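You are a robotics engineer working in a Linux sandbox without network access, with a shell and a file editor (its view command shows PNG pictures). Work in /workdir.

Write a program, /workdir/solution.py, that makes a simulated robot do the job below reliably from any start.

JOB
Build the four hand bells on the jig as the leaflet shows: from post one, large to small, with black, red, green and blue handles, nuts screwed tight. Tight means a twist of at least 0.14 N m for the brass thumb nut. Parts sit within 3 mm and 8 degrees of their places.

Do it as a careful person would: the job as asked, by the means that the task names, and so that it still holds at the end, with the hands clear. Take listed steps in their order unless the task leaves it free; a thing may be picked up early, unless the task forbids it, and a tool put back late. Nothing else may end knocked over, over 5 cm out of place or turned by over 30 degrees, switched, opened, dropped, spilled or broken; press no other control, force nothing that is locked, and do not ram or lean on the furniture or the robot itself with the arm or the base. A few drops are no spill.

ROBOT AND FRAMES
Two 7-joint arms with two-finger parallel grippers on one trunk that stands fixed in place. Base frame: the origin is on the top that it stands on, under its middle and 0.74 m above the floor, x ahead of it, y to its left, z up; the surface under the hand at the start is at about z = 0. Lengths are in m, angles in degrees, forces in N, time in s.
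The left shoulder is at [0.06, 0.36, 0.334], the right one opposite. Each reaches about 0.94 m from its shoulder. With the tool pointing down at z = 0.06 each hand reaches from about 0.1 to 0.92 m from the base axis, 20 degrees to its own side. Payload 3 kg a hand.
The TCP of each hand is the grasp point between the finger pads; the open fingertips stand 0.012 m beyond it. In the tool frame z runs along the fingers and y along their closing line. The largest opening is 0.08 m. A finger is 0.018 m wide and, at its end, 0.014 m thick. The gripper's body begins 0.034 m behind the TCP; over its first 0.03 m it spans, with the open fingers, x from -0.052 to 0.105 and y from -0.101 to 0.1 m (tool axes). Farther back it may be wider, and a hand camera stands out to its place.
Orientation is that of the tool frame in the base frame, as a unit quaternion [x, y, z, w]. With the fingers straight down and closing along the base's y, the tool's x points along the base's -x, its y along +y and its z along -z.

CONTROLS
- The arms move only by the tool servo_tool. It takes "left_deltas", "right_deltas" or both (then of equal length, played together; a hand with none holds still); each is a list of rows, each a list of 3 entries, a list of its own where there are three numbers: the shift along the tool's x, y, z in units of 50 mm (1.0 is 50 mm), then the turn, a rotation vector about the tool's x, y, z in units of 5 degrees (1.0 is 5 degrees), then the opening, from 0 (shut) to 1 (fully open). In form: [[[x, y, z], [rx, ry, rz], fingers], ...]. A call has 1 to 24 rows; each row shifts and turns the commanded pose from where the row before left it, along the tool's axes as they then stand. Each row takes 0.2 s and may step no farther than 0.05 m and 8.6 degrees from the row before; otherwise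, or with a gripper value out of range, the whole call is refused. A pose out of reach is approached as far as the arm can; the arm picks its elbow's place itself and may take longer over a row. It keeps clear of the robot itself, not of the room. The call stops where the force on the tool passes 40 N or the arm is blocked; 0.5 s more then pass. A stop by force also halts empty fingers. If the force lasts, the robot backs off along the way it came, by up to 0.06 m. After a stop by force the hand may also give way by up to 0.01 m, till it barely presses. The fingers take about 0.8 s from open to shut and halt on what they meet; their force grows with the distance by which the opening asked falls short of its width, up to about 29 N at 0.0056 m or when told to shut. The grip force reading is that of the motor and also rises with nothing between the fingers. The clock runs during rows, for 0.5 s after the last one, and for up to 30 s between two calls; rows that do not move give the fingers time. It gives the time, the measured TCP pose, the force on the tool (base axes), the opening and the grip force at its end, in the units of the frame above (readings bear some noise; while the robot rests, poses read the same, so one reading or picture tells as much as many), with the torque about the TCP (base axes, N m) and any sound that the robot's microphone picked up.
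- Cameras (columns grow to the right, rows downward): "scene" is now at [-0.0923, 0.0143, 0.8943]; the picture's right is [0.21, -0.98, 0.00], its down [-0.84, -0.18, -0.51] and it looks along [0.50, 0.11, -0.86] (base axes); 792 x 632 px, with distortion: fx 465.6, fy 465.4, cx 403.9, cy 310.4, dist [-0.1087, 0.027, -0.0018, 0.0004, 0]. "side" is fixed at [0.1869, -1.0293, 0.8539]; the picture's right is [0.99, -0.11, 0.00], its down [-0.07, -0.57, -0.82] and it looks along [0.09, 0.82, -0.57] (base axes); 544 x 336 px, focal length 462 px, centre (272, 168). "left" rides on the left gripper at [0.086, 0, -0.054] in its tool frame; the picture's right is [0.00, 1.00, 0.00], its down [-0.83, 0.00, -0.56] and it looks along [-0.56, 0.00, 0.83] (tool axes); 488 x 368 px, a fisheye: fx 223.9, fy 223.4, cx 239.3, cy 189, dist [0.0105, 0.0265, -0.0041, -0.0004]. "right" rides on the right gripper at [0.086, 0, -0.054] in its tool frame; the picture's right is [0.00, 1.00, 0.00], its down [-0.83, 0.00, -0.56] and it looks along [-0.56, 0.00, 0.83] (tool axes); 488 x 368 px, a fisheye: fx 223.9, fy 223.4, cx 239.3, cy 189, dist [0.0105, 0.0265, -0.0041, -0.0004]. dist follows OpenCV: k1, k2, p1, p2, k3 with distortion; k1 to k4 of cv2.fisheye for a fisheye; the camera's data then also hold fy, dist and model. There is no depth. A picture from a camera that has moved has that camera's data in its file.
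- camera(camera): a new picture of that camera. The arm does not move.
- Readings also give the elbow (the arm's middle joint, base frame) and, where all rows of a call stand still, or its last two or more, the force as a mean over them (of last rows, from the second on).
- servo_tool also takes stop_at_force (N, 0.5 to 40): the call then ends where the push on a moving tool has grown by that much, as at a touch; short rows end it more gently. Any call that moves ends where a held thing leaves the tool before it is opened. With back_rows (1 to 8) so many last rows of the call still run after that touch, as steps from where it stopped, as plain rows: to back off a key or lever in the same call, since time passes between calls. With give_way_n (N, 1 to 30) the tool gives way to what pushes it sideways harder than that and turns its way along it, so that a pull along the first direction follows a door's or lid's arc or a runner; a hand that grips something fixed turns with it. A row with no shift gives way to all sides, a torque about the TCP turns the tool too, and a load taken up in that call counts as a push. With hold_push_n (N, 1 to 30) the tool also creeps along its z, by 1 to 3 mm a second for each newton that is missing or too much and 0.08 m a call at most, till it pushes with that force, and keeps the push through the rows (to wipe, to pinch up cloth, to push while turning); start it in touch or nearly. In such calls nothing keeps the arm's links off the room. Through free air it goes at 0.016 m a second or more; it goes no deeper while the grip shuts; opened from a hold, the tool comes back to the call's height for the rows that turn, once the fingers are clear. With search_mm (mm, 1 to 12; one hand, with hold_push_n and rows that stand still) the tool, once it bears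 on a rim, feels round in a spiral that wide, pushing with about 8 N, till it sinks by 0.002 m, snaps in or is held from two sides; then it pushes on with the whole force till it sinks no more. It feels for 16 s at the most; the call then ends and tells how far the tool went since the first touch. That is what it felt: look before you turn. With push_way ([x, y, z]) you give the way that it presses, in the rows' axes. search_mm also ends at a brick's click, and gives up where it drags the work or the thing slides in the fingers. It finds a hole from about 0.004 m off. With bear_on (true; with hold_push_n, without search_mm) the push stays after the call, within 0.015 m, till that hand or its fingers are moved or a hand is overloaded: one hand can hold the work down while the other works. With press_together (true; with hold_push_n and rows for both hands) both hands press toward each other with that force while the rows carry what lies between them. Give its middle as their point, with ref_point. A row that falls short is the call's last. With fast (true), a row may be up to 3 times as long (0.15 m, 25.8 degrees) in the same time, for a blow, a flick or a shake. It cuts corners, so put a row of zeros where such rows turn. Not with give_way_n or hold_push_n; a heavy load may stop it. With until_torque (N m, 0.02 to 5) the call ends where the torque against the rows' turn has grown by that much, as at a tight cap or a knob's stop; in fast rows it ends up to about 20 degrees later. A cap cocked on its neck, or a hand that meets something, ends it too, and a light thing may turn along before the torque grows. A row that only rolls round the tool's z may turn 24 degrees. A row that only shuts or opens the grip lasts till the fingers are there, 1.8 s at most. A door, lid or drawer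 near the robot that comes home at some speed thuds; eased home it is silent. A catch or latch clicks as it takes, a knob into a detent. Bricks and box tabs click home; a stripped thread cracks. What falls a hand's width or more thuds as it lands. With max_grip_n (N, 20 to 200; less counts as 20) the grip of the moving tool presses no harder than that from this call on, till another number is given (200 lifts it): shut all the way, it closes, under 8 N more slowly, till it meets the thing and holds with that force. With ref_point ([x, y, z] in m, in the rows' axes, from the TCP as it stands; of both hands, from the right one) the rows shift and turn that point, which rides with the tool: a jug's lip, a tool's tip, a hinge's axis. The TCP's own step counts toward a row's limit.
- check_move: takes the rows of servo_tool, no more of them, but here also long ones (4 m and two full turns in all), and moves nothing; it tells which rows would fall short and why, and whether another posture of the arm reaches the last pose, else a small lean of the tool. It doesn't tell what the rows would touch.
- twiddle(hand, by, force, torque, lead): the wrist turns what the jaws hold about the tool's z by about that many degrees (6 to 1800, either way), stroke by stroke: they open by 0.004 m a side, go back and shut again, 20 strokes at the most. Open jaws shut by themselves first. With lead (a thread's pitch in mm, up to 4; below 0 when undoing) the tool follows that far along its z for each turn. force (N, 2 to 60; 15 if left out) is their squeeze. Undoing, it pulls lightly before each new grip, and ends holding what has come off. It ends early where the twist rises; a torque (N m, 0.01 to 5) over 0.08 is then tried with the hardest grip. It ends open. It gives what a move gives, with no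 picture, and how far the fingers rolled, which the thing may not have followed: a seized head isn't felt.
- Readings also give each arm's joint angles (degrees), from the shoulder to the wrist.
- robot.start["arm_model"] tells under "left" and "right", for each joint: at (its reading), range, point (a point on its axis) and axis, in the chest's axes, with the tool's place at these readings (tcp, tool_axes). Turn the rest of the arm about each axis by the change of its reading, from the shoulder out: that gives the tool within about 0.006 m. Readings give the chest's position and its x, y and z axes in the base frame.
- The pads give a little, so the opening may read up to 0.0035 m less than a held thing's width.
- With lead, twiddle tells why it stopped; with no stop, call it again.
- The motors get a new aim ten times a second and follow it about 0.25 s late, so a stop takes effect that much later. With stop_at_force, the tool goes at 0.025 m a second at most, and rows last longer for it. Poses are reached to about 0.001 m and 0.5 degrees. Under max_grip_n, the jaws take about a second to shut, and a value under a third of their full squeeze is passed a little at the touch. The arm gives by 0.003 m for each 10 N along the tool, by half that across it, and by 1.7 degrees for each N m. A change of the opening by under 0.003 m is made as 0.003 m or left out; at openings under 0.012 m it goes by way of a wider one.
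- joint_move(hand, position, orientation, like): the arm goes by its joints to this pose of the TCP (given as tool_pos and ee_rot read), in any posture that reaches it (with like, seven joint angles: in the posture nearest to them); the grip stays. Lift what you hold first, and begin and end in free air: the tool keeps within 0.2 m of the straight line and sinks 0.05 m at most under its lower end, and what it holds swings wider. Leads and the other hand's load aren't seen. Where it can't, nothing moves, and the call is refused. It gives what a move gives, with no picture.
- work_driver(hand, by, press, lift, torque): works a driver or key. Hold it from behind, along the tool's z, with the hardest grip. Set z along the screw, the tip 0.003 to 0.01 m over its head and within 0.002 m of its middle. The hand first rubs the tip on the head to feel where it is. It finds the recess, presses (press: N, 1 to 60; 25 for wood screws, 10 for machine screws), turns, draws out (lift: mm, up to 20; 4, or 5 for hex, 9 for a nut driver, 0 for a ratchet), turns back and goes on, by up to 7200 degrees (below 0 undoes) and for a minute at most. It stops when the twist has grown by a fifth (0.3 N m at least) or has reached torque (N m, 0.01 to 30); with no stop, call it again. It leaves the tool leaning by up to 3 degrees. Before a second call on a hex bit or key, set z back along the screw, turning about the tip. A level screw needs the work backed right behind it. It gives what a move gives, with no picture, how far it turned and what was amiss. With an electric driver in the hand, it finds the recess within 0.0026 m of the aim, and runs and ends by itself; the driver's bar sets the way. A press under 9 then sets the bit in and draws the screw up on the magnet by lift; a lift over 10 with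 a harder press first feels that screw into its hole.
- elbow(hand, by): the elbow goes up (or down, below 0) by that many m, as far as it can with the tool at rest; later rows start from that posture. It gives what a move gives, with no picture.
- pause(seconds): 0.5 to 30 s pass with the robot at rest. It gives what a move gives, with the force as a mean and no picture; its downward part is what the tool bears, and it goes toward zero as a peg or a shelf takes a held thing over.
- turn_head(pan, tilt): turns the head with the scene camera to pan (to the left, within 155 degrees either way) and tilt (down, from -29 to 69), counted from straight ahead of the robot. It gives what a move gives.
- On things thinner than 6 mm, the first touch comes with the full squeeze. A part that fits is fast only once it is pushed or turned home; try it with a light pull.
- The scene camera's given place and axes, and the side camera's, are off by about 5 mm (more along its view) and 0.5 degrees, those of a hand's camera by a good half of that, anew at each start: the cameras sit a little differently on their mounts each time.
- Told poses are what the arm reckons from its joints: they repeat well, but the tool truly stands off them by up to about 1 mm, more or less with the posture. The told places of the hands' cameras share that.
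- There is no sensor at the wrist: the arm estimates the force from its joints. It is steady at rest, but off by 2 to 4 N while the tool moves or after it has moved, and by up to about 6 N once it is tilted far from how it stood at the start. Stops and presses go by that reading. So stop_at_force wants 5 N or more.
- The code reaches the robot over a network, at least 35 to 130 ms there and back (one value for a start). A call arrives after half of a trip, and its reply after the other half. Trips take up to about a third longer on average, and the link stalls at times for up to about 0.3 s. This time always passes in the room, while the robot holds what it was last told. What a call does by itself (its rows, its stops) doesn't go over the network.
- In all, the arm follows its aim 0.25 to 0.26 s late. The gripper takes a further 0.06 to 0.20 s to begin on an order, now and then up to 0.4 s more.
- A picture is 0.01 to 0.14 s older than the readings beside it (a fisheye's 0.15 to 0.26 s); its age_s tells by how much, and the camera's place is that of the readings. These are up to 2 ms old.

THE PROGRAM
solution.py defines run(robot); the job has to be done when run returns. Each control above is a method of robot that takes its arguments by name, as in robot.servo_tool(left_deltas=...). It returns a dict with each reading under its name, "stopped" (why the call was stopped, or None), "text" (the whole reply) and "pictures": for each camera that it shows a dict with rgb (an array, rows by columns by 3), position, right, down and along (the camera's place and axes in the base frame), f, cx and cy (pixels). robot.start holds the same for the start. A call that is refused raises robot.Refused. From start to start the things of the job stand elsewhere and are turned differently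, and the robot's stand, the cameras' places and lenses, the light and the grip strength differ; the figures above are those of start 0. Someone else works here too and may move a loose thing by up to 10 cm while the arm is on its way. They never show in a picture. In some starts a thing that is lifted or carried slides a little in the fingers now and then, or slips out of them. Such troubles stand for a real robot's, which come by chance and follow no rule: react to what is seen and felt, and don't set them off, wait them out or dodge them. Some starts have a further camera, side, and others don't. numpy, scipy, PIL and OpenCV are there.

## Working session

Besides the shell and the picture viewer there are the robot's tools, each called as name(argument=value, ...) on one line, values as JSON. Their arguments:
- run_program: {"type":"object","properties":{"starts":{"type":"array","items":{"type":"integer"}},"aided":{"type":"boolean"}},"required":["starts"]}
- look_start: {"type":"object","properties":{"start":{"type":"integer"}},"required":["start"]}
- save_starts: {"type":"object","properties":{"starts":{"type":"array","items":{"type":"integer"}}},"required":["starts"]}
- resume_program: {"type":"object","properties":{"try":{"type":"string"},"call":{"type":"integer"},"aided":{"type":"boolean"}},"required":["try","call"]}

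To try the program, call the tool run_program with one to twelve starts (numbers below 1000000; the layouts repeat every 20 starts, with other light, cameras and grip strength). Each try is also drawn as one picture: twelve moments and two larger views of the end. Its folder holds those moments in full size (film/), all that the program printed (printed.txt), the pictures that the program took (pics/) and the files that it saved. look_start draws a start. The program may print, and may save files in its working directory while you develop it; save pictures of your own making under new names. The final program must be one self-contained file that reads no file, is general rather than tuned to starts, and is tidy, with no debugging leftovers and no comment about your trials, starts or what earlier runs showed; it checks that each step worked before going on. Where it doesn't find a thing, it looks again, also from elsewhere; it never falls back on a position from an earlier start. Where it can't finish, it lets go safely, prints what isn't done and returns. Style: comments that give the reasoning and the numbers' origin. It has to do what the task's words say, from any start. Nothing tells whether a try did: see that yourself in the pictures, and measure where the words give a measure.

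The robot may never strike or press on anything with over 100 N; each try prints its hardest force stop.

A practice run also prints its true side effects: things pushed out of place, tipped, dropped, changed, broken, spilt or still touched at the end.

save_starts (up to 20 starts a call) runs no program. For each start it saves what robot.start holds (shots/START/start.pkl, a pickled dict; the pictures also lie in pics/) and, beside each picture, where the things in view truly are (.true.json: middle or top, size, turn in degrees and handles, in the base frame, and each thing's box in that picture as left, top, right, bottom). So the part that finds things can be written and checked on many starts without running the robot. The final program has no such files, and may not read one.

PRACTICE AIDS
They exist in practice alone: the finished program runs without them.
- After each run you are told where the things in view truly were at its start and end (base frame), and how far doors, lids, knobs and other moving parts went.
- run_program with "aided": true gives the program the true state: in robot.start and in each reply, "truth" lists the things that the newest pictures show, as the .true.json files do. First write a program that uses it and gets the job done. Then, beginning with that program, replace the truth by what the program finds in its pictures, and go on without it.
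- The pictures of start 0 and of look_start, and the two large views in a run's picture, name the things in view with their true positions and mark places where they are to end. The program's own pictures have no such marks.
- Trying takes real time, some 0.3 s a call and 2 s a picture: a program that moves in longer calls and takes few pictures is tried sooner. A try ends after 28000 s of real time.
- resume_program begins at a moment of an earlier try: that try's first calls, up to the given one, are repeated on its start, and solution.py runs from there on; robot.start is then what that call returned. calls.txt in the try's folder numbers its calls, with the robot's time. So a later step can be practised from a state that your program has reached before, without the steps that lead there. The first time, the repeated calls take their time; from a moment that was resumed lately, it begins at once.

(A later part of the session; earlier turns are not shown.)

```bash
sed -n 1080,1620p /workdir/solution.py
```

```text
def fit_tip(view, parts, tip):
    """The shift from `tip` to where a view shows the tip of a rod that carries these parts, and the
    strength of the edges. All of the parts together are not misled by a highlight; but the rod may
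    lean a little, so the last millimetre is left to what lies nearest to its tip. Two sightings of
    a rod differ by a few millimetres at most, so edges farther off are likely to be mirror images."""
    outlines = [part.shape.outline(view, at(tip, part.base[2])) for part in parts[1:] or parts]
    shaft = shaft_outline(view, tip, ROD_TIP - (parts[-1].top[2] if len(parts) > 1 else CUP_TOP))
    shift, strength = fit_shift([(view, joined(*outlines, shaft))], 5 * MM, doubt=0.1)
    nearest = outlines[-1], shaft, shaft_outline(view, tip, 8 * MM)
    return shift + fit_shift([(view, (points + shift, tangents)) for points, tangents in nearest], 1 * MM)[0], strength


def recognise(view, part, reach):
    """The standing part as a close view shows it, up to `reach` from where it is expected, or None."""
    seen, strength = fit_standing([view], part.shape, part.base, reach)
    if part.shape is ROD:
        return seen if socket_covered([view], seen.base) and strength > 0.25 else None
    crown = seen.base + 0.8 * part.shape.height * UP
    share = view.sample(likeness(view, part.shape.colour), level_grid(crown, 0.5 * part.shape.radius, 1 * MM)).mean()
    # Bright metal may mirror away its colour, but then its edges are sharp.
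    return seen if strength > 0.3 and (share > 0.25 or (part.shape is FERRULE and strength > 0.6)) else None


# ----------------------------------------------------------------------------------------------- keeping the hand clear

def block(centre, top, radius=0.0, yaw=0.0, length=0.0, width=0.0):
    """An obstacle: all that lies under `top` and within `radius` of a level rectangle."""
    return [*centre[:2], *heading(yaw)[:2], length / 2, width / 2, radius, top]


def part_blocks(part):
    blocks = []
    sin, cos = abs(part.axis[2]), math.hypot(*part.axis[:2])
    for (low, low_radius), (high, high_radius) in zip(part.shape.profile, part.shape.profile[1:]):
        middle, radius = part.base + part.axis * (low + high) / 2, max(low_radius, high_radius)
        top = middle[2] + sin * (high - low) / 2 + cos * radius
        blocks.append(block(middle, top, sin * radius, bearing(part.axis), cos * (high - low), 2 * (1 - sin) * radius))
    return blocks


def rim_blocks(frame, top=RIM_TOP):
    length, width = frame.length - RIM_WIDTH, frame.width - RIM_WIDTH
    return [block(frame.point(side * along / 2, side * across / 2, 0), top, RIM_WIDTH / 2,
                  frame.yaw, length - along, width - across)
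            for side in (-1, 1) for along, across in ((length, 0), (0, width))]


# The arm that is not at work is parked pointing away from the job. A shoulder is 0.26 wide across
# its arm but only 0.12 along it, so this leaves the other hand the most room.
PARK_YAW, PARK_REACH = {"left": 115, "right": -115}, 0.6
POLE = (-0.01, 0)
# The robot itself: the head's pole with its foot and bracket, and the arms' bases and shoulders.
ROBOT_BLOCKS = [block(POLE, 1.0, 0.04), block([0, 0], 0.1, 0.06), block([0.02, 0], 0.11, 0, 0, 0.12, 0.05),
                *(block(shoulder, 0.14, 0.085) for shoulder in SHOULDER.values()),
                *(block(SHOULDER[side], 0.45, 0.065, yaw + 90, 0.14) for side, yaw in PARK_YAW.items())]
WALL = block([0.72 + 0.5, 0], 1.0, 0, 0, 1.0, 4.0)  # it stands at x = 0.74 behind the table


def clearance(points, blocks):
    """The least distance from points to blocks, or 5 cm if it is more; negative inside one."""
    x, y, _, _, half_length, half_width, radius, top = blocks.T
    middle = points.mean(0)
    reach = np.linalg.norm(points - middle, axis=1).max() + 0.05 + half_length + half_width + radius
    near = (np.hypot(x - middle[0], y - middle[1]) < reach) & (top > points[:, 2].min() - 0.05)
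    x, y, cos, sin, half_length, half_width, radius, top = blocks[near].T
    dx, dy = points[:, :1] - x, points[:, 1:2] - y
    along, across = abs(dx * cos + dy * sin) - half_length, abs(dy * cos - dx * sin) - half_width
    beside = np.hypot(np.maximum(along, 0), np.maximum(across, 0)) - radius
    return np.maximum(beside, points[:, 2:] - top).min(initial=0.05)


def elbow_room(spot, blocks):
    """A bonus, as a length, for a spot far from what is taller than a rim: the palm is long and low."""
    return 0.3 * clearance(circle(at(spot, 0), 0.06)[0], blocks[blocks[:, -1] > 0.025])


def veil(view, blocks, trust):
    """Lessens the weight of the pixels that show these blocks."""
    ring = circle(np.zeros(3), 1, 32)[0][1::2]
    weight = np.ones_like(view.clear)
    for x, y, cos, sin, half_length, half_width, radius, top in blocks:
        corners = np.sign(ring) * [half_length, half_width, 0] + (radius + 1.5 * MM) * ring
        foot = polygon([x, y, 0] + corners @ [[cos, sin, 0], [-sin, cos, 0], UP], 0.01)[0]
        for loop in view.pixels(foot + np.linspace(0, top, 2 + round(top / (3 * MM)))[:, None, None] * UP):
            cv2.fillPoly(weight, [loop.round().astype(np.int32)], trust)
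    view.clear *= weight


def box_points(xs, ys, zs, spacing):
    """Points on the faces of a box; its bounds and their spacing are in mm."""
    steps = [np.linspace(low, high, 1 + math.ceil(abs(high - low) / spacing)) for low, high in (xs, ys, zs)]
    grid = np.stack(np.meshgrid(*steps, indexing="ij"), -1) * MM
    inside = np.zeros(grid.shape[:3], bool)
    inside[1:-1, 1:-1, 1:-1] = True
    return grid[~inside]


FINGERTIP, FINGER_HALF_WIDTH = 0.012, 0.009
# The hand behind its fingers, in tool axes.
HAND_BODY = np.vstack([
    box_points((-20, 20), (-103, 103), (-60, -34), 10),  # the palm
    box_points((-34, 34), (-103, 103), (-130, -60), 12),  # its back, up to the cable's plug
    box_points((-52, -26), (-16, 16), (-80, -38), 10),  # the box on its back
    box_points((20, 70), (-16, 16), (-80, -57), 10),  # the camera and its bracket
    box_points((80, 92), (-16, 16), (-80, -45), 10),
    box_points((92, 105), (-16, 16), (-80, -60), 10),
    box_points((44, 88), (-30, 30), (-160, -120), 12),  # the wrist
    *(circle(-z * UP, 0.055, 28)[0] for z in (0.14, 0.155, 0.17, 0.185, 0.2, 0.29))])


@cache
def finger_points(width, opening):
    """The room that the fingers need to close from an opening to a width. They thicken upward."""
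    one = np.vstack([box_points((-9, 9), (width / MM / 2, opening / MM / 2 + thickness), zs, 3.5)
                     for zs, thickness in (((-5, 12), 14), ((-13, -5), 20), ((-34, -13), 26))])
    return np.vstack([one, one * [1, -1, 1]])


def finger_drop(pitch):
    """How far the fingers' lowest corner hangs under the TCP."""
    return FINGERTIP * math.cos(math.radians(pitch)) + FINGER_HALF_WIDTH * abs(math.sin(math.radians(pitch)))


def reach_merit(grip):
    """How easily an arm reaches a pose from the travel height; -inf if it cannot."""
    if grip.point[2] > TRAVEL_Z:
        return -math.inf
    return rounded_reach_merit(grip.side, tuple(grip.point.round(2)), round(grip.yaw) % 360, round(grip.pitch))


@cache
def rounded_reach_merit(side, point, yaw, pitch):
    axes, merit = hand_axes(yaw, pitch), 25
    # The arm is folded most where its wrist passes the shoulder's height.
    for z in (point[2], max(point[2], SHOULDER[side][2] + HAND_LENGTH * axes[2, 2]), TRAVEL_Z):
        merit = min(merit, best_posture(side, at(point, z), axes)[1])
        if merit == -math.inf:
            return merit
    # An arm that reaches across the robot has to pass the head's pole: their radii add up to 0.11.
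    gap = min(apart(link, POLE) for link in np.linspace(SHOULDER[side], point - HAND_LENGTH * axes[:, 2], 20))
    return merit - 2000 * max(0, 0.16 - gap) if gap > 0.11 else -math.inf


def room_merit(point, axes, width, opening, blocks):
    """How much room the hand has at a pose; -inf if it has none. The fingers' places are known to
    a millimetre or two, the rest of the hand and what it passes only to several."""
    fingers = clearance(point + finger_points(width, opening) @ axes.T, blocks)
    if fingers <= 0:
        return -math.inf
    body = point + HAND_BODY @ axes.T
    rest = min(clearance(body, blocks), body[:, 2].min() - TRAY_FLOOR)
    return 40 * min(fingers / (5 * MM), 1) + 40 * min(rest / (20 * MM), 1) if rest > 4 * MM else -math.inf


@dataclass(eq=False)
class Grip:
    """A way of holding a part: the TCP's pose, the part's width there and the opening to come in with."""
    side: str
    point: np.ndarray
    yaw: float
    pitch: float
    width: float
    opening: float
    merit: float = 0.0
    rights: bool = False  # whether a lying part can be stood up from this grip

    @property
    def axes(self):
        return hand_axes(self.yaw, self.pitch)


def best_of(options, blocks, wanted=lambda grip: True):
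    """The grip with the most merit, to which reach and room are added; None if none will do."""
    reachable = [replace(grip, merit=grip.merit + reach_merit(grip)) for grip in options]
    best = None
    for grip in sorted(reachable, key=lambda grip: -grip.merit):
        bar = best.merit if best else -math.inf
        if grip.merit + 80 <= bar or grip.merit == -math.inf:
            break
        grip.merit += room_merit(grip.point, grip.axes, grip.width, grip.opening, blocks)
        if grip.merit > bar and wanted(grip):
            best = grip
    return best


# ------------------------------------------------------------------------------------------- what is known of the table

TRAYS = {"felt": (CUP_TRAY_SIZE, HOLDERS), "card": (SMALL_TRAY_SIZE, PEGS)}
SMALL_PARTS = [FERRULE, *HANDLES, NUT]


def nearer_side(point):
    return min(SHOULDER, key=lambda side: apart(point, SHOULDER[side]))


def tray_of(shape):
    return "card" if shape in SMALL_PARTS else "felt"


class Bench:
    """The two arms and all that the cameras have shown so far."""

    def __init__(self, robot):
        self.robot = robot
        self.arms = {side: Arm(robot, side) for side in SHOULDER}
        self.jig, self.trays, self.clutter = None, {}, np.zeros((0, 3))
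        # The parts last seen in and around each tray, and those that were found or put elsewhere.
        self.loose = {place: [] for place in (*TRAYS, "astray")}
        self.bells = [[] for _ in range(4)]  # the parts on each post
        self.failed_parts = []  # one entry for each time that a loose part could not be picked up
        self.failed_grips = []  # likewise for the poses of a hand that led to nothing
        self.lost_at = {}  # for a shape: where such a part last slipped from the fingers

    def fittings(self):
        """The blocks of the trays' rims, holders and pegs, and of the jig's edges and posts."""
        jig, felt, card = self.jig, self.trays["felt"], self.trays["card"]
        posts = [block(post_top(jig, index), POST_TOP, 0, jig.yaw, POST_WIDTH, POST_WIDTH) for index in range(4)]
        holders = [block(felt.point(*place, 0), HOLDER_TOP, 0, felt.yaw, HOLDER_WIDTH, HOLDER_WIDTH)
                   for place in HOLDERS]
        pegs = [block(card.point(*place, 0), PEG_TOP, 2.5 * MM) for place in PEGS]
        return [*rim_blocks(felt), *rim_blocks(card), *rim_blocks(jig, PLATE_TOP), *posts, *holders, *pegs]

    def blocks(self, spare=(), feeling=False):
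        """Everything that the hand has to miss, but for the parts in `spare`. The head's picture places
        the clutter only to a centimetre, which is allowed for unless the hand is feeling its way down."""
        blocks = [*ROBOT_BLOCKS, WALL, *self.fittings(), block(self.jig.centre, PLATE_TOP, 0, self.jig.yaw, *JIG_SIZE)]
        allowance = 0 if feeling else 0.01 * LEAFLET_SLOPE
        blocks += [block(cell, min(cell[2] + allowance, LEAFLET_TOP), CLUTTER_CELL / 2) for cell in self.clutter]
        for parts in (*self.loose.values(), *self.bells):
            blocks += [piece for part in parts if part not in spare for piece in part_blocks(part)]
        return np.array(blocks)

    def masked(self, views, shape=None):
        """Views for finding a loose part: without the bells, and for a rod with less trust in the
        fittings, whose long edges look like one."""
        views = [View(view.picture, view.mount) for view in views]
        for view in views:
            veil(view, [piece for bell in self.bells for part in bell for piece in part_blocks(part)], 0)
            veil(view, self.fittings() if shape is FALLEN_ROD else [], 0.5)
        return views

    def floor_under(self, point):
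        """The height that a loose part rests at."""
        if self.jig.holds(point):
            return PLATE_TOP
        return TRAY_FLOOR if any(tray.holds(point, -RIM_WIDTH / 2) for tray in self.trays.values()) else 0.0

    def is_open(self, point):
        """Whether a loose part can be at a point: not within the clutter, the robot or the jig's posts.
        Seven cells of the clutter lie around a point inside it, and about half as many at its edge."""
        in_clutter = (np.linalg.norm(self.clutter[:, :2] - point[:2], axis=1) < 1.5 * CLUTTER_CELL).sum() > 5
        on_post = any(apart(point, post_top(self.jig, index)) < POST_WIDTH for index in range(4))
        return not in_clutter and not on_post and clearance(at(point, 0)[None], np.array([*ROBOT_BLOCKS, WALL])) >= 0

    def admits(self, part):
        """Whether a loose part can be where it seems to be. The jig's shaded side looks like a black handle."""
        off_jig = clearance(part.middle[None], np.array(rim_blocks(self.jig, PLATE_TOP)))
        return self.is_open(part.middle) and off_jig > 0.6 * part.shape.radius_at(part.shape.height / 2)

    def remoteness(self, point):
        """How far a point lies outside the part of the table that the arms reach well. The table ends
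        0.32 to the side of each tray's middle."""
        low, high = sorted(tray.centre[1] for tray in self.trays.values())
        return apart(point, np.clip(point[:2], (STAND_FRONT + 0.04, low - 0.24), (0.62, high + 0.24)))

    def failures_like(self, grip):
        return sum(apart(grip.point, old.point) < 0.012 and abs(wrap(grip.yaw - old.yaw, 180)) < 25
                   for old in self.failed_grips)

    def rated(self, grip):
        """The grip, with less merit if its arm has to be fetched first, or if one like it has failed."""
        penalty = 20 * self.arms[grip.side].parked + 60 * self.failures_like(grip) ** 2
        return replace(grip, merit=grip.merit - penalty)

    def park(self, arm):
        """Swings an arm back, clear of the other arm and of the head's view."""
        if not arm.parked:
            yaw = PARK_YAW[arm.side]
            arm.go(at(SHOULDER[arm.side] + PARK_REACH * heading(yaw), TRAVEL_Z), hand_axes(yaw))
            arm.parked = True

    def take(self, side):
        """One arm works at a time, while the other is parked."""
        for arm in self.arms.values():
            if arm.side != side:
                self.park(arm)
        self.arms[side].parked = False
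        return self.arms[side]

    def views_of(self, target, distance, ways, sides=tuple(SHOULDER)):
        """Yields a picture of a place for each way (yaw, lean) of seeing it that an open hand can get to."""
        for yaw, lean in ways:
            options = []
            for side, turn, pitch in product(sides, range(-60, 61, 15), range(0, 46, 9)):
                point, _ = viewpoint(target, distance, yaw + turn, lean, pitch)
                # The optical axis leans 34 degrees at pitch 0, and the middle of what the hand leaves
                # free of the picture is 18 degrees above it.
                off_centre = abs(lean + pitch - 16)
                merit = -abs(turn) - 2 * off_centre
                options.append(Grip(side, point, yaw + turn, pitch, FULL_OPENING, FULL_OPENING, merit))
            if pose := best_of(map(self.rated, options), self.blocks()):
                arm = self.take(pose.side)
                arm.opening = FULL_OPENING
                try:
                    arm.go(pose.point, pose.axes)
                except Short:
                    self.failed_grips.append(pose)
                else:
                    yield arm.look()

    def overview(self, centre, distance=0.28):
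        """Two pictures from above, from places apart, so that heights show and highlights move."""
        side = nearer_side(centre)
        radial = bearing(centre - SHOULDER[side])
        views = [view for way in (-1, 1) for view in self.views_of(
            at(centre + way * 0.04 * heading(radial + 90), 0), distance, [(radial + way * 25, 0)], [side])]
        if not views:
            raise Trouble(f"no hand gets a view of {np.round(centre, 2)}")
        return views

    def look_from_head(self):
        """Finds the jig, the trays and the clutter roughly, to about a centimetre."""
        for arm in self.arms.values():
            arm.move(np.array([min(arm.point[0], TRAVEL_X), arm.point[1], TRAVEL_Z]))
            self.park(arm)
        for pan, tilt in ((10, 66), (25, 60), (-10, 60)):
            self.robot.turn_head(pan=pan, tilt=tilt)
            time.sleep(0.3)
            view = View(self.robot.camera(camera="scene")["pictures"]["scene"])
            middle = np.array([0.35, 0.1, 0])
            jig = find_frame(view, "jig", JIG_SIZE, PLATE_TOP, middle, 0.6)
            trays = {colour: find_frame(view, colour, size, TRAY_FLOOR, middle, 0.6)
                     for colour, (size, _) in TRAYS.items()}
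            if jig and all(trays.values()):
                self.jig, self.trays, self.clutter = jig, trays, find_clutter(view, [jig, *trays.values()])
                return
        raise Trouble("the jig and its two trays are not in sight")

    def calibrate(self, colour):
        """Looks a tray over with the nearer hand, and finds how that hand's camera is mounted."""
        side = nearer_side(self.trays[colour].centre)
        arm, views = self.arms[side], []
        for distance in (0.34, 0.28, 0.31, 0.26):
            aimed_at = self.trays[colour].centre
            views += self.overview(aimed_at, distance)
            arm.mount, sharpness = fit_mount(views)
            latest = [View(view.picture, arm.mount) for view in views[-2:]]
            found = self.refit_tray(colour, latest) and apart(self.trays[colour].centre, aimed_at) < 0.03
            if found and len(views) > 2 and sharpness > 0.6:
                self.stock(colour, latest)
                return
        raise Trouble(f"the {side} camera does not show the tray and its own fingers clearly")

    def refit_tray(self, colour, views):
        """Notes where views show a tray. Returns whether they do."""
        tray, strength = find_tray(views, colour, *TRAYS[colour], self.trays[colour].centre)
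        if strength > 0.3:
            self.trays[colour] = tray
        return strength > 0.3

    def read_jig(self):
        """Looks at both long sides of the jig. The digits are on one, and run from left to right."""
        for distance in (0.19, 0.22):
            yaws = self.jig.yaw + 90, self.jig.yaw - 90
            views = [view for yaw in yaws for view in self.views_of(
                at(self.jig.centre - self.jig.width / 2 * heading(yaw), 0.012), distance, [(yaw, 30)])]
            if len(views) < 2:
                continue
            self.jig, strength = refit_frame(views, self.jig, jig_outline, 0.018)
            contrasts = [digit_contrast(view, self.jig) for view in views]
            if strength > 0.35 and abs(contrasts[0] - contrasts[1]) > 0.12:
                if contrasts[1] > contrasts[0]:
                    self.jig = self.jig.reversed()
                return
        raise Trouble("the digits on the jig cannot be made out")

    def stock(self, colour, views, wanted=None):
        """Notes the parts that views show in and around a tray."""
        tray, placed = self.trays[colour], [part.shape for bell in self.bells for part in bell]
        shapes = [shape for shape in (CUPS if colour == "felt" else SMALL_PARTS)
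                  if placed.count(shape) < (4 if shape in (FERRULE, NUT) else 1)]
        self.loose[colour] = find_parts(self.masked(views), shapes, wanted, tray.centre, self)
        if colour == "felt":
            self.loose[colour] += find_rods(views, tray)
        self.loose["astray"] = [part for part in self.loose["astray"] if part.shape is FALLEN_ROD or (
            apart(part.middle, tray.centre) > 0.15 and not any(map(part.overlaps, self.loose[colour])))]

    def forget(self, part):
        """Strikes a part off the lists, under whichever sighting of it."""
        self.loose = {place: [other for other in parts if not (other.shape is part.shape and other.overlaps(part))]
                      for place, parts in self.loose.items()}

    def note(self, part):
        self.forget(part)
        self.loose["astray"].append(part)

    def strays(self, shape, place):
        """The parts of a shape around a place that have not been seen by their tray."""
        views = self.overview(place, 0.26)
        known = [part for parts in self.loose.values() for part in parts]
        if shape is ROD:
            # A collar cannot lie inside another part.
            return [rod for rod in find_fallen_rods(self.masked(views, FALLEN_ROD), self)
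                    if not any(apart(rod.base + SHANK_LENGTH * rod.axis, other.middle) < other.shape.radius + 5 * MM
                               or (other.shape is FALLEN_ROD and rod.overlaps(other)) for other in known)]
        return [part for part in find_parts(self.masked(views), [shape], shape, place, self)
                if not any(map(part.overlaps, known))]

    def sightings(self, shape):
        """Yields lists of the loose parts of a shape: first those by their tray, then any others on the table."""
        colour = tray_of(shape)
        views = self.overview(self.trays[colour].centre)
        self.refit_tray(colour, views)
        self.stock(colour, views, shape)
        yield [part for part in self.loose[colour] if part.shape is shape]
        yield [part for part in self.loose["astray"] if part.shape.name == shape.name]
        home = self.lost_at.get(shape.name, self.trays[colour].centre)
        low, high = sorted(tray.centre[1] for tray in self.trays.values())
        places = [np.array([x, y, 0]) for x in (0.24, 0.46) for y in np.linspace(low - 0.2, high + 0.2, 6)]
        for place in [home] + sorted(places, key=lambda place: apart(place, home)):
            try:
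                parts = self.strays(shape, place)
            except Trouble as trouble:
                print(trouble)
            else:
                self.loose["astray"] += parts
                yield parts

    def look_closely(self, part):
        """A loose part as three near views show it, or None if they do not."""
        radial = bearing(part.middle - SHOULDER[nearer_side(part.middle)])
        views = list(self.views_of(part.middle, 0.17, [(radial, 0), (radial + 90, 28), (radial - 90, 28)]))
        seen, fit = fit_pose(self.masked(views, part.shape), part, self, True) if views else (part, 0)
        self.forget(part)
        if fit < least_fit(part.shape) or not self.admits(seen):
            return None
        self.note(seen)
        return seen

    def failures_at(self, part):
        return sum(apart(part.middle, old.middle) < 0.008 and old.shape is part.shape for old in self.failed_parts)


# ------------------------------------------------------------------------------------- taking parts and putting them on

ROD_TIP = POST_TOP + ROD.height
CUP_TOP = 0.075  # every cup hangs by its crown on the rod's collar
NUT_START = 5.5 * MM  # how far a nut slips onto the rod before its thread takes
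PALM_ROOM = 0.027  # how far a rod may come up between the fingers; the palm is 0.034 behind the TCP
FLOOR_GAP = 1.5 * MM  # the tool stands up to 1 mm off its told place
PLAY = 0.012  # how much wider than a part the fingers open, where there is room
# Offsets (forward, sideways) in mm to try when a part does not go on. Forward comes first, since
# a picture tells distance less well than direction. A bore finds the rod from about 1.3 mm off.
PECKS = [(0, 0), (1.4, 0), (-1.4, 0), (0.6, 1.3), (-0.6, -1.3), (-0.6, 1.3), (0.6, -1.3),
         (2.9, 0), (-2.9, 0), (2.1, 1.4), (-2.1, -1.4), (-2.1, 1.4), (2.1, -1.4), (0, 0)]
TWISTS = (6, -6, 13, -13)  # a square shank goes into its socket when it is turned right to about 4 degrees


def grip_height(shape):
    """Where a part is taken, from its base: where it is widest and straight-sided."""
    if shape in CUPS:
        return shape.height - 0.014
    return {ROD: 0.059, FALLEN_ROD: 0.045, FERRULE: 0.005, NUT: 0.0055}.get(shape, 0.040)


def home_height(shape):
    """Where a part's base comes to rest on the bell; for the nut, before it is screwed down."""
    if shape in CUPS:
        return CUP_TOP - shape.height
    return {ROD: POST_TOP, FERRULE: CUP_TOP, NUT: ROD_TIP - NUT_START}.get(shape, CUP_TOP + FERRULE.height)


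def entry_height(shape):
    """Where a part's base is when it meets the post's top or the rod's tip."""
    if shape in CUPS:
        return ROD_TIP - shape.height + 3 * MM
    return POST_TOP + SHANK_LENGTH if shape is ROD else ROD_TIP


def feeling_depths(shape):
    """How deep to feel, and from which depth on a part is surely in. A shank can jam in the chamfer, a
    nut stops at its thread, and the others can catch where the rod thickens, 8 to 10 mm down."""
    if shape in (ROD, FALLEN_ROD):
        return SHANK_LENGTH + 0.5 * MM, 8 * MM
    return (NUT_START + 2 * MM, NUT_START - 2 * MM) if shape is NUT else (9 * MM, 7 * MM)


def pinched(part):
    """A part in tool axes, once the closing fingers have centred it and laid it along or across their pads."""
    if abs(part.axis[1]) > 0.95:
        return part.moved([0, -part.middle[1], 0])
    axis, height = unit(part.axis * [1, 0, 1]), -part.base @ part.axis
    return Part(part.shape, (part.base + height * part.axis) * [1, 0, 1] - height * axis, axis)


def hover(grip, top):
    """Where the hand looks from at a thing's top: that then lies straight ahead of the fingers,
    and in the clear over them in the picture."""
    rise = max(0.055, 0.08 - top[2])
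    return top + rise * (UP + math.tan(math.radians(grip.pitch)) * heading(grip.yaw))


class Fitter(Bench):
    """Takes standing parts and puts them on the posts."""

    def __init__(self, robot):
        super().__init__(robot)
        self.grip, self.held = None, None  # the last grip, and the part in it in tool axes

    def standing_grip(self, part, index=None, spare=()):
        """The best grip on a standing part; with a post's index, one from which it can be put on that post."""
        height = grip_height(part.shape)
        width = 2 * part.shape.radius_at(height)
        options = []
        for side, yaw, pitch in product(SHOULDER, range(0, 360, 15), (0, 15, 30, 45, -15, -25)):
            point = part.base + max(height, finger_drop(pitch) + FLOOR_GAP) * UP
            # Beside a rim or a neighbour the fingers open less, or take the part off their middle (mm).
            for play, shift in ((12, 0), (6, 0), (8, 3), (8, -3)):
                options.append(Grip(side, point + shift * MM * heading(yaw), yaw, pitch, width, width + play * MM,
                                    merit=play - 4 * abs(shift) - 0.4 * abs(pitch)))
        blocks = self.blocks([part, *spare], feeling=True)

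        def workable(grip):
            above = hover(grip, part.top)
            sight = np.linspace(part.top, above + grip.axes @ CAMERA_IN_TOOL, 20)
            return (clearance(sight[1:], blocks) > 4 * MM and best_of([replace(grip, point=above)], blocks)
                    and (index is None or self.placing(grip, part.seen_from(grip.point, grip.axes), index)))

        return best_of(map(self.rated, options), blocks, workable)

    def pick_standing(self, part, grip):
        """Looks at a standing part once more from just above it, and takes it."""
        arm = self.take(grip.side)
        arm.opening = grip.opening
        arm.go(hover(grip, part.top), grip.axes)
        seen = recognise(arm.look(), part, 6 * MM)
        if seen is None:
            raise Trouble(f"the {part.shape.name} is not where it was seen")
        self.close_on(seen, replace(grip, point=grip.point + seen.base - part.base))
```

```bash
sed -n 1620,2194p /workdir/solution.py | head -c 29500
```

```text
    def close_on(self, part, grip):
        """Comes straight down round a part, takes it and lifts it."""
        arm = self.arms[grip.side]
        arm.set_fingers(grip.opening)
        arm.move(at(grip.point, arm.point[2]))
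        if not arm.lower_to(grip.point[2]):
            raise Trouble(f"the hand met something on its way down to the {part.shape.name}")
        self.grip, self.held = grip, pinched(part.seen_from(arm.reached, grip.axes))
        gap = arm.squeeze(grip.width)
        if gap > grip.width + 2.5 * MM and not part.upright:
            # It has stayed askew, which will do for laying it down elsewhere.
            self.grip, self.held = replace(grip, width=gap), part.seen_from(arm.reached, grip.axes)
        # The pads give, so the gap may read 3.5 mm short.
        if not -3.5 * MM < gap - self.grip.width < 2.5 * MM:
            self.let_go(grip.opening)
            raise Trouble(f"the fingers closed to {gap / MM:.1f} mm on the {part.shape.name}")
        self.forget(part)
        arm.rise()
        self.check_hold()

    def holding(self):
        return self.arms[self.grip.side].reading("finger_gap") > max(self.grip.width - 5 * MM, 2 * MM)

    def check_hold(self):
        if not self.holding():
            raise Trouble(f"the {self.held.shape.name} slipped out of the fingers")

    def let_go(self, opening=None):
        self.arms[self.grip.side].set_fingers(opening or self.grip.width + PLAY)
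        self.held = None

    def put_back(self):
        """Returns the held part to where it was taken from."""
        arm = self.arms[self.grip.side]
        arm.go(self.grip.point + (0.06 + ROD_HANG) * UP, self.grip.axes)
        arm.lower_to(self.grip.point[2])
        self.note(self.held.carried(self.grip.point, self.grip.axes))
        self.let_go()
        arm.rise()

    def axis_of(self, index):
        """The top of the post, or the tip of the rod in it, as last seen."""
        bell = self.bells[index]
        return at(bell[0].base, ROD_TIP) if bell else post_top(self.jig, index)

    def placing(self, grip, held, index):
        """The hand's best pose for letting a held part go on a post; None if there is none."""
        if held.shape is ROD:
            # The rod's square shank stands square to its tray, and has to be square to the jig.
            z, yaws = POST_TOP, grip.yaw + self.jig.yaw - self.trays["felt"].yaw + np.arange(0, 360, 90)
        else:
            z, yaws = max(home_height(held.shape), ROD_TIP - PALM_ROOM + (grip.axes @ held.base)[2]), range(0, 360, 15)
        # Looking across the jig, the camera has the plain table behind the rod.
        options = [replace(grip, point=at(self.axis_of(index), z) - hand_axes(yaw, grip.pitch) @ held.base, yaw=yaw,
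                           opening=grip.width + PLAY, merit=15 * abs(math.sin(math.radians(yaw - self.jig.yaw))))
                   for yaw in yaws]
        return best_of(map(self.rated, options), self.blocks(self.bells[index]),
                       lambda pose: reach_merit(replace(pose, point=self.aiming_point(pose, held, index))) > -math.inf)

    def aiming_point(self, pose, held, index):
        """The hand's place for a look at the post or rod: the held part is above and beyond it."""
        above = self.axis_of(index) + (0.015 + (ROD_HANG if held.shape is ROD else 0)) * UP
        return above + (held.shape.radius + 0.012) * heading(pose.yaw) - pose.axes @ held.base

    def aim(self, view, index):
        """Where a view shows the post's top or the rod's tip."""
        bell, expected = self.bells[index], self.axis_of(index)
        if bell:
            shift, strength = fit_tip(view, bell, expected)
        else:
            shift, strength = fit_shift([(view, post_outline(self.jig, index))], 6 * MM)
        if strength < 0.25:
            raise Trouble(f"post {index + 1} is not where it was seen")
        if not bell and socket_covered([view], expected + shift):
            raise Trouble(f"something covers the socket of post {index + 1}")
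        return expected + shift

    def feel_on(self, pose, entry):
        """Feels around the hand's place `entry` till the held part goes in or on, and lets go of it at the
        height of `pose`."""
        arm, shape = self.arms[pose.side], self.held.shape
        rod = shape in (ROD, FALLEN_ROD)
        # A socket's chamfer and a cup's crown lead in from farther off than a plain bore does.
        scale = (1.6 if rod or shape in CUPS else 1.0) * MM
        depth, enough = feeling_depths(shape)
        tries = [(*offset, 0) for offset in PECKS]
        tries[3:3] = [(0, 0, twist) for twist in TWISTS if rod]
        meets, above = entry[2], 8 * MM + rod * (ROD_HANG - SHANK_LENGTH)
        arm.move(at(entry, arm.point[2]))
        for forward, sideways, twist in tries:
            axes = hand_axes(pose.yaw + twist, pose.pitch)
            offset = scale * (forward * heading(pose.yaw) + sideways * heading(pose.yaw + 90))
            arm.centre_on(at(entry + offset + (pose.axes - axes) @ self.held.base, meets + above), axes)
            arm.lower_to(meets - depth, step=2 * MM)
            self.check_hold()
            if arm.reached[2] < meets - enough:
                break
            # A part that has slid down in the fingers meets the rod early. A rod's clapper does so too.
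            meets = meets if rod else max(meets, arm.reached[2])
            arm.move(at(arm.point, meets + above))
        else:
            raise Trouble(f"the {shape.name} does not go in place")
        if not rod and arm.reached[2] > pose.point[2] + 1 * MM:
            arm.lower_to(pose.point[2] - 0.5 * MM)
        self.let_go()

    def put_on(self, index):
        """Puts the held part into the post or onto its rod, letting go of it as low as the palm allows."""
        arm, held = self.arms[self.grip.side], self.held
        pose = self.placing(self.grip, held, index)
        if pose is None:
            raise Trouble(f"the hand finds no room over post {index + 1}")
        with noting_failure(self.failed_grips, pose):
            arm.go(self.aiming_point(pose, held, index), pose.axes)
            self.check_hold()
            target = self.aim(arm.look(), index)
            self.feel_on(pose, at(target, entry_height(held.shape)) - pose.axes @ held.base)
        above = hover(pose, at(target, ROD_TIP + (NUT.height if held.shape is NUT else 0)))
        arm.move(at(arm.point, above[2]))
        arm.move(above)
        if not self.confirm(held.shape, index, arm.look()):
            raise Trouble(f"the {held.shape.name} does not show on post {index + 1}")

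    def confirm(self, shape, index, view):
        """Whether a view shows a part in its place on a bell; if so, it is noted there."""
        expected = Part(shape, at(self.axis_of(index), home_height(shape)), UP)
        seen = recognise(view, expected, 6 * MM if shape is ROD else 3 * MM)
        if seen:
            self.bells[index].append(seen)
        return seen is not None

    def inspect(self, shape, index):
        """Looks at a post from two more sides for a part that may have gone on it unseen."""
        target = at(self.axis_of(index), home_height(shape) + shape.height / 2)
        views = self.views_of(target, 0.17, [(self.jig.yaw + turn, 25) for turn in (90, -90)])
        return any(self.confirm(shape, index, view) for view in views)


# -------------------------------------------------------------------------------- parts that lie, lean or are hemmed in

PAD_REACH = 7 * MM  # the pads end 9.4 mm beyond the TCP, and have to pass a round part's widest line


def righting(held):
    """The hand's pitch that brings a held part most nearly upright, and the tilt that remains. The pitch
    is limited by where the hand's camera or its back meets the floor; a rod's shank must also face the camera."""
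    limits = (-62, -45) if held.shape is FALLEN_ROD else (-45, 60) if grip_height(held.shape) > 0.03 else (-30, 45)
    pitch = np.clip(math.degrees(math.atan2(held.axis[0], -held.axis[2])), *limits)
    return pitch, held.carried(np.zeros(3), hand_axes(0, pitch)).tilt


def safe_tilt(shape):
    """A part let go at this tilt falls back on its base: two thirds of the angle at which it would tip.
    The slender handle gets less, and a rod has to go straight into a holder."""
    if shape is FALLEN_ROD:
        return 2
    return 6 if shape in HANDLES else 2 / 3 * math.degrees(math.atan2(shape.profile[0, 1], 0.45 * shape.height))


def lying_holds(part):
    """Yields the ways to close on a part that does not stand: the hand's yaw, the point between the
    fingers, how far (mm) that is from the usual place, the span that they have to straddle, and the
    sine of their skew. Fingers that close askew mostly turn a part till it lies along their pads."""
    shape, surface, usual = part.shape, part.surface(), grip_height(part.shape)
    rod = shape is FALLEN_ROD
    for turn, off_mark in product(range(0, 360, 15), (0, -10, -19, 10, 20, 30) if rod else (0,)):
        yaw = bearing(part.axis) + turn
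        across = heading(yaw + 90)
        skew = abs(part.axis @ across)
        height = usual + off_mark * MM if rod else np.interp(skew, (0.2, 1), (usual, shape.height / 2))
        centre = part.base + height * part.axis
        between = (surface - centre)[abs((surface - centre) @ heading(yaw)) < FINGER_HALF_WIDTH + 1 * MM] @ across
        yield yaw, centre + (between.min() + between.max()) / 2 * across, off_mark, np.ptp(between), skew


def lying_grips(part, floor, side):
    """Yields an arm's grips on a part that does not stand. Those from which it can be stood up have the most merit."""
    shape = part.shape
    thickness = 2 * shape.radius_at(grip_height(shape))
    for yaw, centre, off_mark, span, skew in lying_holds(part):
        square = skew < 0.2
        width = thickness if square else min(thickness, shape.height)
        for pitch, extra in product((45, 35, 25, 12, 0, -12, -22, -30) if square else (0, 20, 40, -20), (0, 5, 10)):
            # The hand draws back along its fingers till they clear the floor, or (by some extra mm) a rim as well.
            axes, too_low = hand_axes(yaw, pitch), max(0, floor + FLOOR_GAP + finger_drop(pitch) - centre[2])
            back = too_low / math.cos(math.radians(pitch)) + extra * MM
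            if extra and back > PAD_REACH:
                continue
            point = centre - back * axes[:, 2]
            tilt = righting(pinched(part.seen_from(point, axes)))[1]
            rights = square and tilt <= safe_tilt(shape) and off_mark > -15
            # A grip across the part or from end to end is surer than one in between.
            awkward = 4 * back / MM + abs(pitch) + 20 * skew + 120 * skew * math.sqrt(max(0, 1 - skew ** 2))
            merit = (200 - 2 * tilt - 100 * skew - 8 * extra if rights else -awkward) - abs(off_mark)
            for play, shift in ((12, 0), (7, 0), (20, 0), (8, 3), (8, -3)):
                if span + play * MM <= FULL_OPENING:
                    yield Grip(side, point + shift * MM * heading(yaw), yaw, pitch, width, span + play * MM,
                               merit - abs(play - 12) - 3 * abs(shift), rights)


def pushes(part, floor, way):
    """Yields poses of the shut fingers just behind a part, as low as the floor or a rim lets them."""
    surface, ahead, itself = part.surface(), unit(way), np.array(part_blocks(part))
    crest = surface[:, 2].max()
    lows = [low + FLOOR_GAP for low in (floor, RIM_TOP, PLATE_TOP) if low + 7 * MM < crest]
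    for side, turn, pitch, low in product(SHOULDER, range(0, 360, 90), (0, 15, 30, 45, -15, -25), lows):
        axes = hand_axes(bearing(way) + turn, pitch)
        point = at(part.middle - FINGERTIP * axes[:, 2], low + finger_drop(pitch))
        fingers = point + finger_points(0, 0) @ axes.T
        point -= ((fingers[fingers[:, 2] < crest] @ ahead).max() - (surface @ ahead).min() + 3 * MM) * ahead
        if clearance(point + HAND_BODY @ axes.T, itself) > 4 * MM:
            # Side by side, the two fingers make a broader face than the back of one.
            merit = -8 * low / MM - abs(pitch) - 10 * (turn % 180 > 0)
            yield Grip(side, point, bearing(way) + turn, pitch, 0, 0, merit)


def presses(part):
    """Yields poses of the shut fingers on a part's top."""
    surface = part.surface()
    crest = surface[surface[:, 2] > surface[:, 2].max() - 0.3 * MM].mean(0)
    for side, yaw, pitch in product(SHOULDER, range(0, 360, 15), (0, 15, 30, 45, -15, -30)):
        # Pitched fingers press with the edge of their tips.
        point = crest - hand_axes(yaw, pitch) @ [-FINGER_HALF_WIDTH * np.sign(pitch), 0, FINGERTIP]
        for shift, turn in [(0, 0), *product((3, 6), (90, 270) if pitch else range(0, 360, 90))]:
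            yield Grip(side, point + shift * MM * heading(yaw + turn), yaw, pitch, 0, 0, -2 * abs(pitch) - 3 * shift)


class Righter(Fitter):
    """Gets parts to where they stand free."""

    def lying_grip(self, part, spare=(), must_right=False):
        """The best grip on a part that does not stand: if there is room, one from which it can be stood up."""
        # Only the nearer arm reaches the rods' holders.
        sides = [nearer_side(self.trays["felt"].centre)] if part.shape is FALLEN_ROD else SHOULDER
        options = [self.rated(grip) for side in sides for grip in lying_grips(part, self.floor_under(part.middle), side)
                   if grip.rights or not must_right]
        itself = np.array(part_blocks(part))

        def passes(grip):
            hand = np.vstack([HAND_BODY, finger_points(grip.opening, grip.opening)])
            return clearance(grip.point + hand @ grip.axes.T, itself) > 1.5 * MM

        return best_of(options, self.blocks([part, *spare], feeling=True), passes)

    def stand_up(self, part, grip):
        """Turns a lying part upright, or first lays it where there is room for that."""
        into_holder = part.shape is FALLEN_ROD and grip.rights
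        if into_holder:
            self.sight_holders()
        self.take(grip.side).go(grip.point + 0.07 * UP, grip.axes)
        self.close_on(part, grip)
        if into_holder and (pose := self.holder_pose(range(0, 360, 15))):
            self.rehouse(pose)
        else:
            self.set_down()

    def free_spots(self, blocks):
        """Some places on the floor for the held part, each with its merit."""
        shape, shoulder = self.held.shape, SHOULDER[self.grip.side]
        home = self.trays[tray_of(shape)].centre

        def merit(spot):
            room = min(clearance(spot[None], blocks) - shape.radius, 0.035) + elbow_room(spot, blocks)
            # An arm works most freely from 0.4 to 0.7 from its shoulder.
            return 2000 * (room - 0.1 * apart(spot, home) - 0.3 * max(0, abs(apart(spot, shoulder) - 0.55) - 0.15))

        spots = []
        for spot in sorted(level_grid(home, 0.36, 0.015).reshape(-1, 3), key=merit, reverse=True):
            if not self.remoteness(spot) and self.is_open(spot) and all(apart(spot, other) > 0.025 for other in spots):
                spots.append(at(spot, self.floor_under(spot)))
        return [(spot, merit(spot)) for spot in spots[:24]]

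    def set_down(self, keep_free=()):
        """Puts the held part on a free spot: upright if the hand can turn it so far, else lying with
        its top away from the arm, which is how it is stood up most easily."""
        grip, held, shape = self.grip, self.held, self.held.shape
        arm, blocks = self.arms[grip.side], np.vstack([self.blocks(), *keep_free])
        tilts = {pitch: held.carried(np.zeros(3), hand_axes(0, pitch)).tilt for pitch in range(-50, 66, 5)}
        upright = [pitch for pitch in tilts if tilts[pitch] <= safe_tilt(shape) and shape is not FALLEN_ROD]
        at_rest = 90 + math.degrees(shape.dip)
        flat = min(range(-45, 46, 5), key=lambda pitch: abs(tilts[pitch] - at_rest) + 0.1 * abs(pitch))
        options = []
        for (spot, merit), yaw, pitch in product(self.free_spots(blocks), range(0, 360, 20), [flat, *upright]):
            part = held.carried(np.zeros(3), hand_axes(yaw, pitch))
            off_line = abs(wrap(bearing(part.axis) - bearing(spot - SHOULDER[grip.side])))
            lift = max(-part.hoops()[..., 2].min(), finger_drop(pitch) + 0.5 * MM) + 0.5 * MM
            options.append(replace(grip, point=spot + lift * UP - at(part.middle, 0), yaw=yaw, pitch=pitch,
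                                   opening=grip.width + PLAY,
                                   merit=merit + (300 - 3 * part.tilt if pitch in upright else -off_line)))

        def leads_on(pose):
            part = held.carried(pose.point, pose.axes)
            return (clearance(part.hoops().reshape(-1, 3), blocks) > 3 * MM
                    and (pose.pitch in upright or self.lying_grip(part, must_right=True)))

        pose = best_of(map(self.rated, options), blocks, leads_on)
        if pose is None:
            raise Trouble(f"there is no room to put the {shape.name} down")
        with noting_failure(self.failed_grips, pose):
            arm.go(pose.point + 0.05 * UP, pose.axes)
        self.check_hold()
        arm.lower_to(pose.point[2], step=3 * MM)
        self.let_go()
        self.note(held.carried(pose.point, pose.axes))
        arm.move(arm.point + 0.06 * UP)

    def sight_holders(self):
        """Corrects the place of the rods' holders from a near view."""
        tray = self.trays["felt"]
        middle = tray.point(HOLDERS[0][0], 0, HOLDER_TOP)
        for view in self.views_of(middle, 0.18, [(bearing(middle - SHOULDER[nearer_side(middle)]), 0)]):
            self.trays["felt"] = refit_frame([view], tray, holders_outline, 4.5 * MM)[0]

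    def holder_pose(self, yaws):
        """The hand's best pose for the held rod standing in an empty holder; None if there is none."""
        pitch = righting(self.held)[0]
        tops = [self.trays["felt"].point(*place, HOLDER_TOP) for place in HOLDERS]
        empty = [top for top in tops if all(apart(top, other.base) > 0.01 for other in self.loose["felt"])]
        options = [replace(self.grip, point=top - SHANK_LENGTH * UP - hand_axes(yaw, pitch) @ self.held.base,
                           yaw=yaw, pitch=pitch, merit=0.0) for top, yaw in product(empty, yaws)]
        return best_of(map(self.rated, options), self.blocks())

    def rehouse(self, pose):
        """Puts the held rod back into a holder, from which it can be taken like the others."""
        arm = self.arms[pose.side]
        arm.go(at(pose.point, 0.2), pose.axes)
        self.check_hold()
        expected = self.held.carried(arm.reached, pose.axes).base
        base, yaw = fit_shank(arm.look(), expected)
        self.held = self.held.moved(pose.axes.T @ (base - expected))
        pose = self.holder_pose(pose.yaw + self.trays["felt"].yaw - yaw + np.arange(0, 360, 90))
        if pose is None:
            raise Trouble("the hand finds no room over the holders")
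        with noting_failure(self.failed_grips, pose):
            arm.go(pose.point + 0.06 * UP, pose.axes)
            self.feel_on(pose, pose.point + SHANK_LENGTH * UP)
        arm.rise()

    def ways_out(self, part):
        """The level shifts that bring a part into more room without meeting anything, the best first."""
        blocks = self.blocks([part])
        footprint = part.hoops().reshape(-1, 3) * [1, 1, 0] + (self.floor_under(part.middle) + 2 * MM) * UP
        now, gains = min(0, clearance(footprint, blocks)), []
        for length, yaw in product((0.02, 0.03, 0.04), range(0, 360, 15)):
            way = length * heading(yaw)
            rooms = [clearance(footprint + share * way, blocks) for share in np.linspace(0.1, 1, 10)]
            inward = self.remoteness(part.middle) - self.remoteness(part.middle + way)
            if min(rooms) > now - 0.5 * MM and rooms[-1] > now and inward >= 0:
                gains.append((way, rooms[-1] + elbow_room(part.middle + way, blocks) + inward))
        return [way for way, _ in sorted(gains, key=score_of, reverse=True)]

    def nudge(self, part):
        """Slides a part that no grip gets at toward more room: pushed from the side if the fingertips
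        can get low enough there, else pressed on from above. Returns whether they can get at it."""
        if part.shape is ROD:  # it stands in its holder
            return False
        blocks, ways = self.blocks([part], feeling=True), self.ways_out(part)
        lengthwise = [way for way in ways if abs(unit(way) @ part.axis) > 0.9]  # crosswise, it rolls from under them
        for pressing, way in [*product([False], ways), *product([True], lengthwise[:3] + ways[:3])]:
            poses = presses(part) if pressing else pushes(part, self.floor_under(part.middle), way)
            start = best_of(map(self.rated, poses), blocks, lambda pose: all(
                best_of([replace(pose, point=pose.point + share * way)], blocks) for share in (0.35, 0.7, 1)))
            if start:
                break
        else:
            return False
        arm = self.take(start.side)
        arm.opening = 0
        self.failed_grips.append(start)  # if another nudge is needed here, this one was no good
        arm.go(start.point + 0.06 * UP, start.axes)
        touched = not arm.lower_to(start.point[2] - 4 * MM * pressing, step=3 * MM)
        if touched != pressing:
            raise Trouble(f"the fingertips did not come down by the {part.shape.name} as planned")
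        # The parts weigh under a newton, so either force is ample and still gentle.
        arm.shove(way, **({"hold_push_n": 5} if pressing else {"stop_at_force": 12}))
        self.forget(part)
        self.note(part.moved(way))
        arm.shove(0.02 * UP)
        return True

    def grip_on(self, part, index, spare=()):
        return self.standing_grip(part, index, spare) if part.upright else self.lying_grip(part, spare)

    def take_up(self, part, grip):
        """Picks a standing part up, or stands a lying one up. A failure counts against part and grip."""
        with noting_failure(self.failed_parts, part), noting_failure(self.failed_grips, grip):
            (self.pick_standing if part.upright else self.stand_up)(part, grip)

    def make_room(self, part, index):
        """Moves a cup or handle away that keeps the hand from a part. Returns whether there was one."""
        near = sorted((other for parts in self.loose.values() for other in parts
                       if other is not part and other.upright and other.shape in CUPS + HANDLES
                       and apart(other.middle, part.middle) < 0.16),
                      key=lambda other: apart(other.middle, part.middle))
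        if not near or not self.grip_on(part, index, near):
            return False
        for other in sorted(near, key=lambda other: not self.grip_on(part, index, [other])):
            if grip := self.standing_grip(other):
                self.take_up(other, grip)
                self.set_down([block(part.middle, 0.03, 0.11)])  # out of the palm's way, which reaches 0.103
                return True
        return False


# -------------------------------------------------------------------------------------------------------------- the job

# The leaflet's steps in order, each for posts one to four.
LEAFLET = [[ROD] * 4, CUPS, [FERRULE] * 4, HANDLES, [NUT] * 4]
THREAD_PITCH_MM = 0.8  # the rod is 5 mm thick, with the standard thread
NUT_TURN = 2160  # a nut bears on the handle after six turns
NUT_TORQUE = 0.2  # N m; well over the 0.14 asked for, and under what makes the pads slip


class Builder(Righter):
    """The steps of the job."""

    def __init__(self, robot):
        super().__init__(robot)
        self.turned, self.tight = [0] * 4, [False] * 4  # how far each nut has been turned, and to what end

    def turning_grip(self, index):
        """A grip from straight above on the nut on a rod. A stroke of twiddle rolls the hand by up to 90
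        degrees each way, and by less where the robot is in its own way; the more, the better."""
        point, width = self.bells[index][-1].base + 0.011 * UP, 2 * NUT.radius
        blocks = self.blocks(self.bells[index])
        grips = [Grip(side, point, yaw, 0, width, width + PLAY) for side, yaw in product(SHOULDER, range(0, 360, 15))]
        free = {(grip.side, grip.yaw) for grip in grips if best_of([grip], blocks)}
        for grip in grips:
            grip.merit = 2 * min((abs(turn) for turn in range(-105, 106, 15)
                                  if (grip.side, (grip.yaw + turn) % 360) not in free), default=120)
        if grip := best_of(map(self.rated, grips), blocks):
            return grip
        raise Trouble(f"no hand can turn the nut on post {index + 1}")

    def tighten(self, index, grip):
        """Screws the nut on a rod down on the handle."""
        arm, nut = self.take(grip.side), self.bells[index][-1]
        arm.opening = grip.opening
        arm.go(hover(grip, nut.top), grip.axes)
        seen = recognise(arm.look(), nut, 4 * MM)
        if seen is None:
            raise Trouble(f"the nut does not show on post {index + 1}")
        arm.move(at(seen.base, arm.point[2]))
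        if not arm.lower_to(grip.point[2]):
            raise Trouble(f"a finger met the nut on post {index + 1}")
        limit, ending = self.turned[index] + 1.5 * NUT_TURN, None
        while self.turned[index] < limit and not ending:
            arm.reply = self.robot.twiddle(hand=arm.side, by=900, lead=THREAD_PITCH_MM, torque=NUT_TORQUE)
            self.turned[index] += arm.reply["fingers rolled"]
            ending = arm.reply["stopped"] or (arm.reply["fingers rolled"] < 10 and "the hand does not turn")
        # A twist that rises long before the nut can be down means that it binds, not that it is tight.
        self.tight[index] = "rose to the torque asked for" in str(ending) and self.turned[index] > 0.7 * NUT_TURN
        arm.take_stock()
        arm.set_fingers(grip.opening)
        arm.move(axes=grip.axes)  # the way up is known to be free at this yaw
        arm.rise()
        if not self.tight[index]:
            raise Trouble(f"the nut on post {index + 1} did not get tight: {ending or 'it goes on turning'}")

    def screw_down(self, index):
        for _ in range(4):
            try:
                grip = self.turning_grip(index)
                with noting_failure(self.failed_grips, grip):
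                    self.tighten(index, grip)
            except Trouble as trouble:
                self.recover(trouble)
            if self.tight[index]:
                return

    def fetch(self, shape, index):
        """Gets a standing part into a hand. One that lies is stood up, and one that is hemmed in is
        given room; it then has to be fetched anew."""
        for count, parts in enumerate(self.sightings(shape)):
            hemmed_in = []
            for part in sorted(parts, key=lambda part: (self.failures_at(part), not part.upright)):
                if self.failures_at(part) >= 5:
                    continue
                # Beyond its tray a part is seen at a slant, at which a lying ferrule looks like a standing one.
                plain = count == 0 and part.upright and self.trays[tray_of(shape)].holds(part.base)
                seen = part if part.shape is ROD or (plain and not self.failures_at(part)) else self.look_closely(part)
                if seen is None:
                    self.failed_parts += [part] * 3  # a likeness that fails twice is passed over from then on
                    continue
                grip = self.grip_on(seen, index)
                if grip:
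                    # Where even the best grip has failed twice, something unseen may be in its way.
                    if self.failures_like(grip) < 2 or not self.nudge(seen):
                        self.take_up(seen, grip)
                    return
                hemmed_in.append(seen)
            for part in hemmed_in:
                self.failed_parts.append(part)
                if self.make_room(part, index) or self.nudge(part):
                    return
        raise Missing(f"no {shape.name} is to be seen within reach")

    def recover(self, trouble=None):
        """Lifts the hands clear after a step went wrong, and notes if a held part is gone."""
        if trouble:
            print(f"Setback: {trouble}")
        for arm in self.arms.values():
            with suppress(Trouble):
                arm.rise()
        if self.held and not self.holding():
            self.lost_at[self.held.shape.name] = at(self.arms[self.grip.side].point, 0)
            self.held = None

    def add(self, shape, index):
        """Puts a part on its post, with new looks and other grips after each setback."""
        tries_left, doubtful, searches = 0, False, 0
        for _ in range(24):
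            try:
                if self.held:
                    tries_left -= 1
                    if tries_left >= 0:
                        return self.put_on(index)
                    # It may not sit in the fingers as was thought, so it goes where it can be seen well.
                    (self.set_down if tries_left == -1 and shape is not ROD else self.put_back)()
                if doubtful and self.inspect(shape, index):
                    return
                tries_left, doubtful = 0, False
                self.fetch(shape, index)
                tries_left = 3
            except Trouble as trouble:
                self.recover(trouble)
                # A part that left 
```

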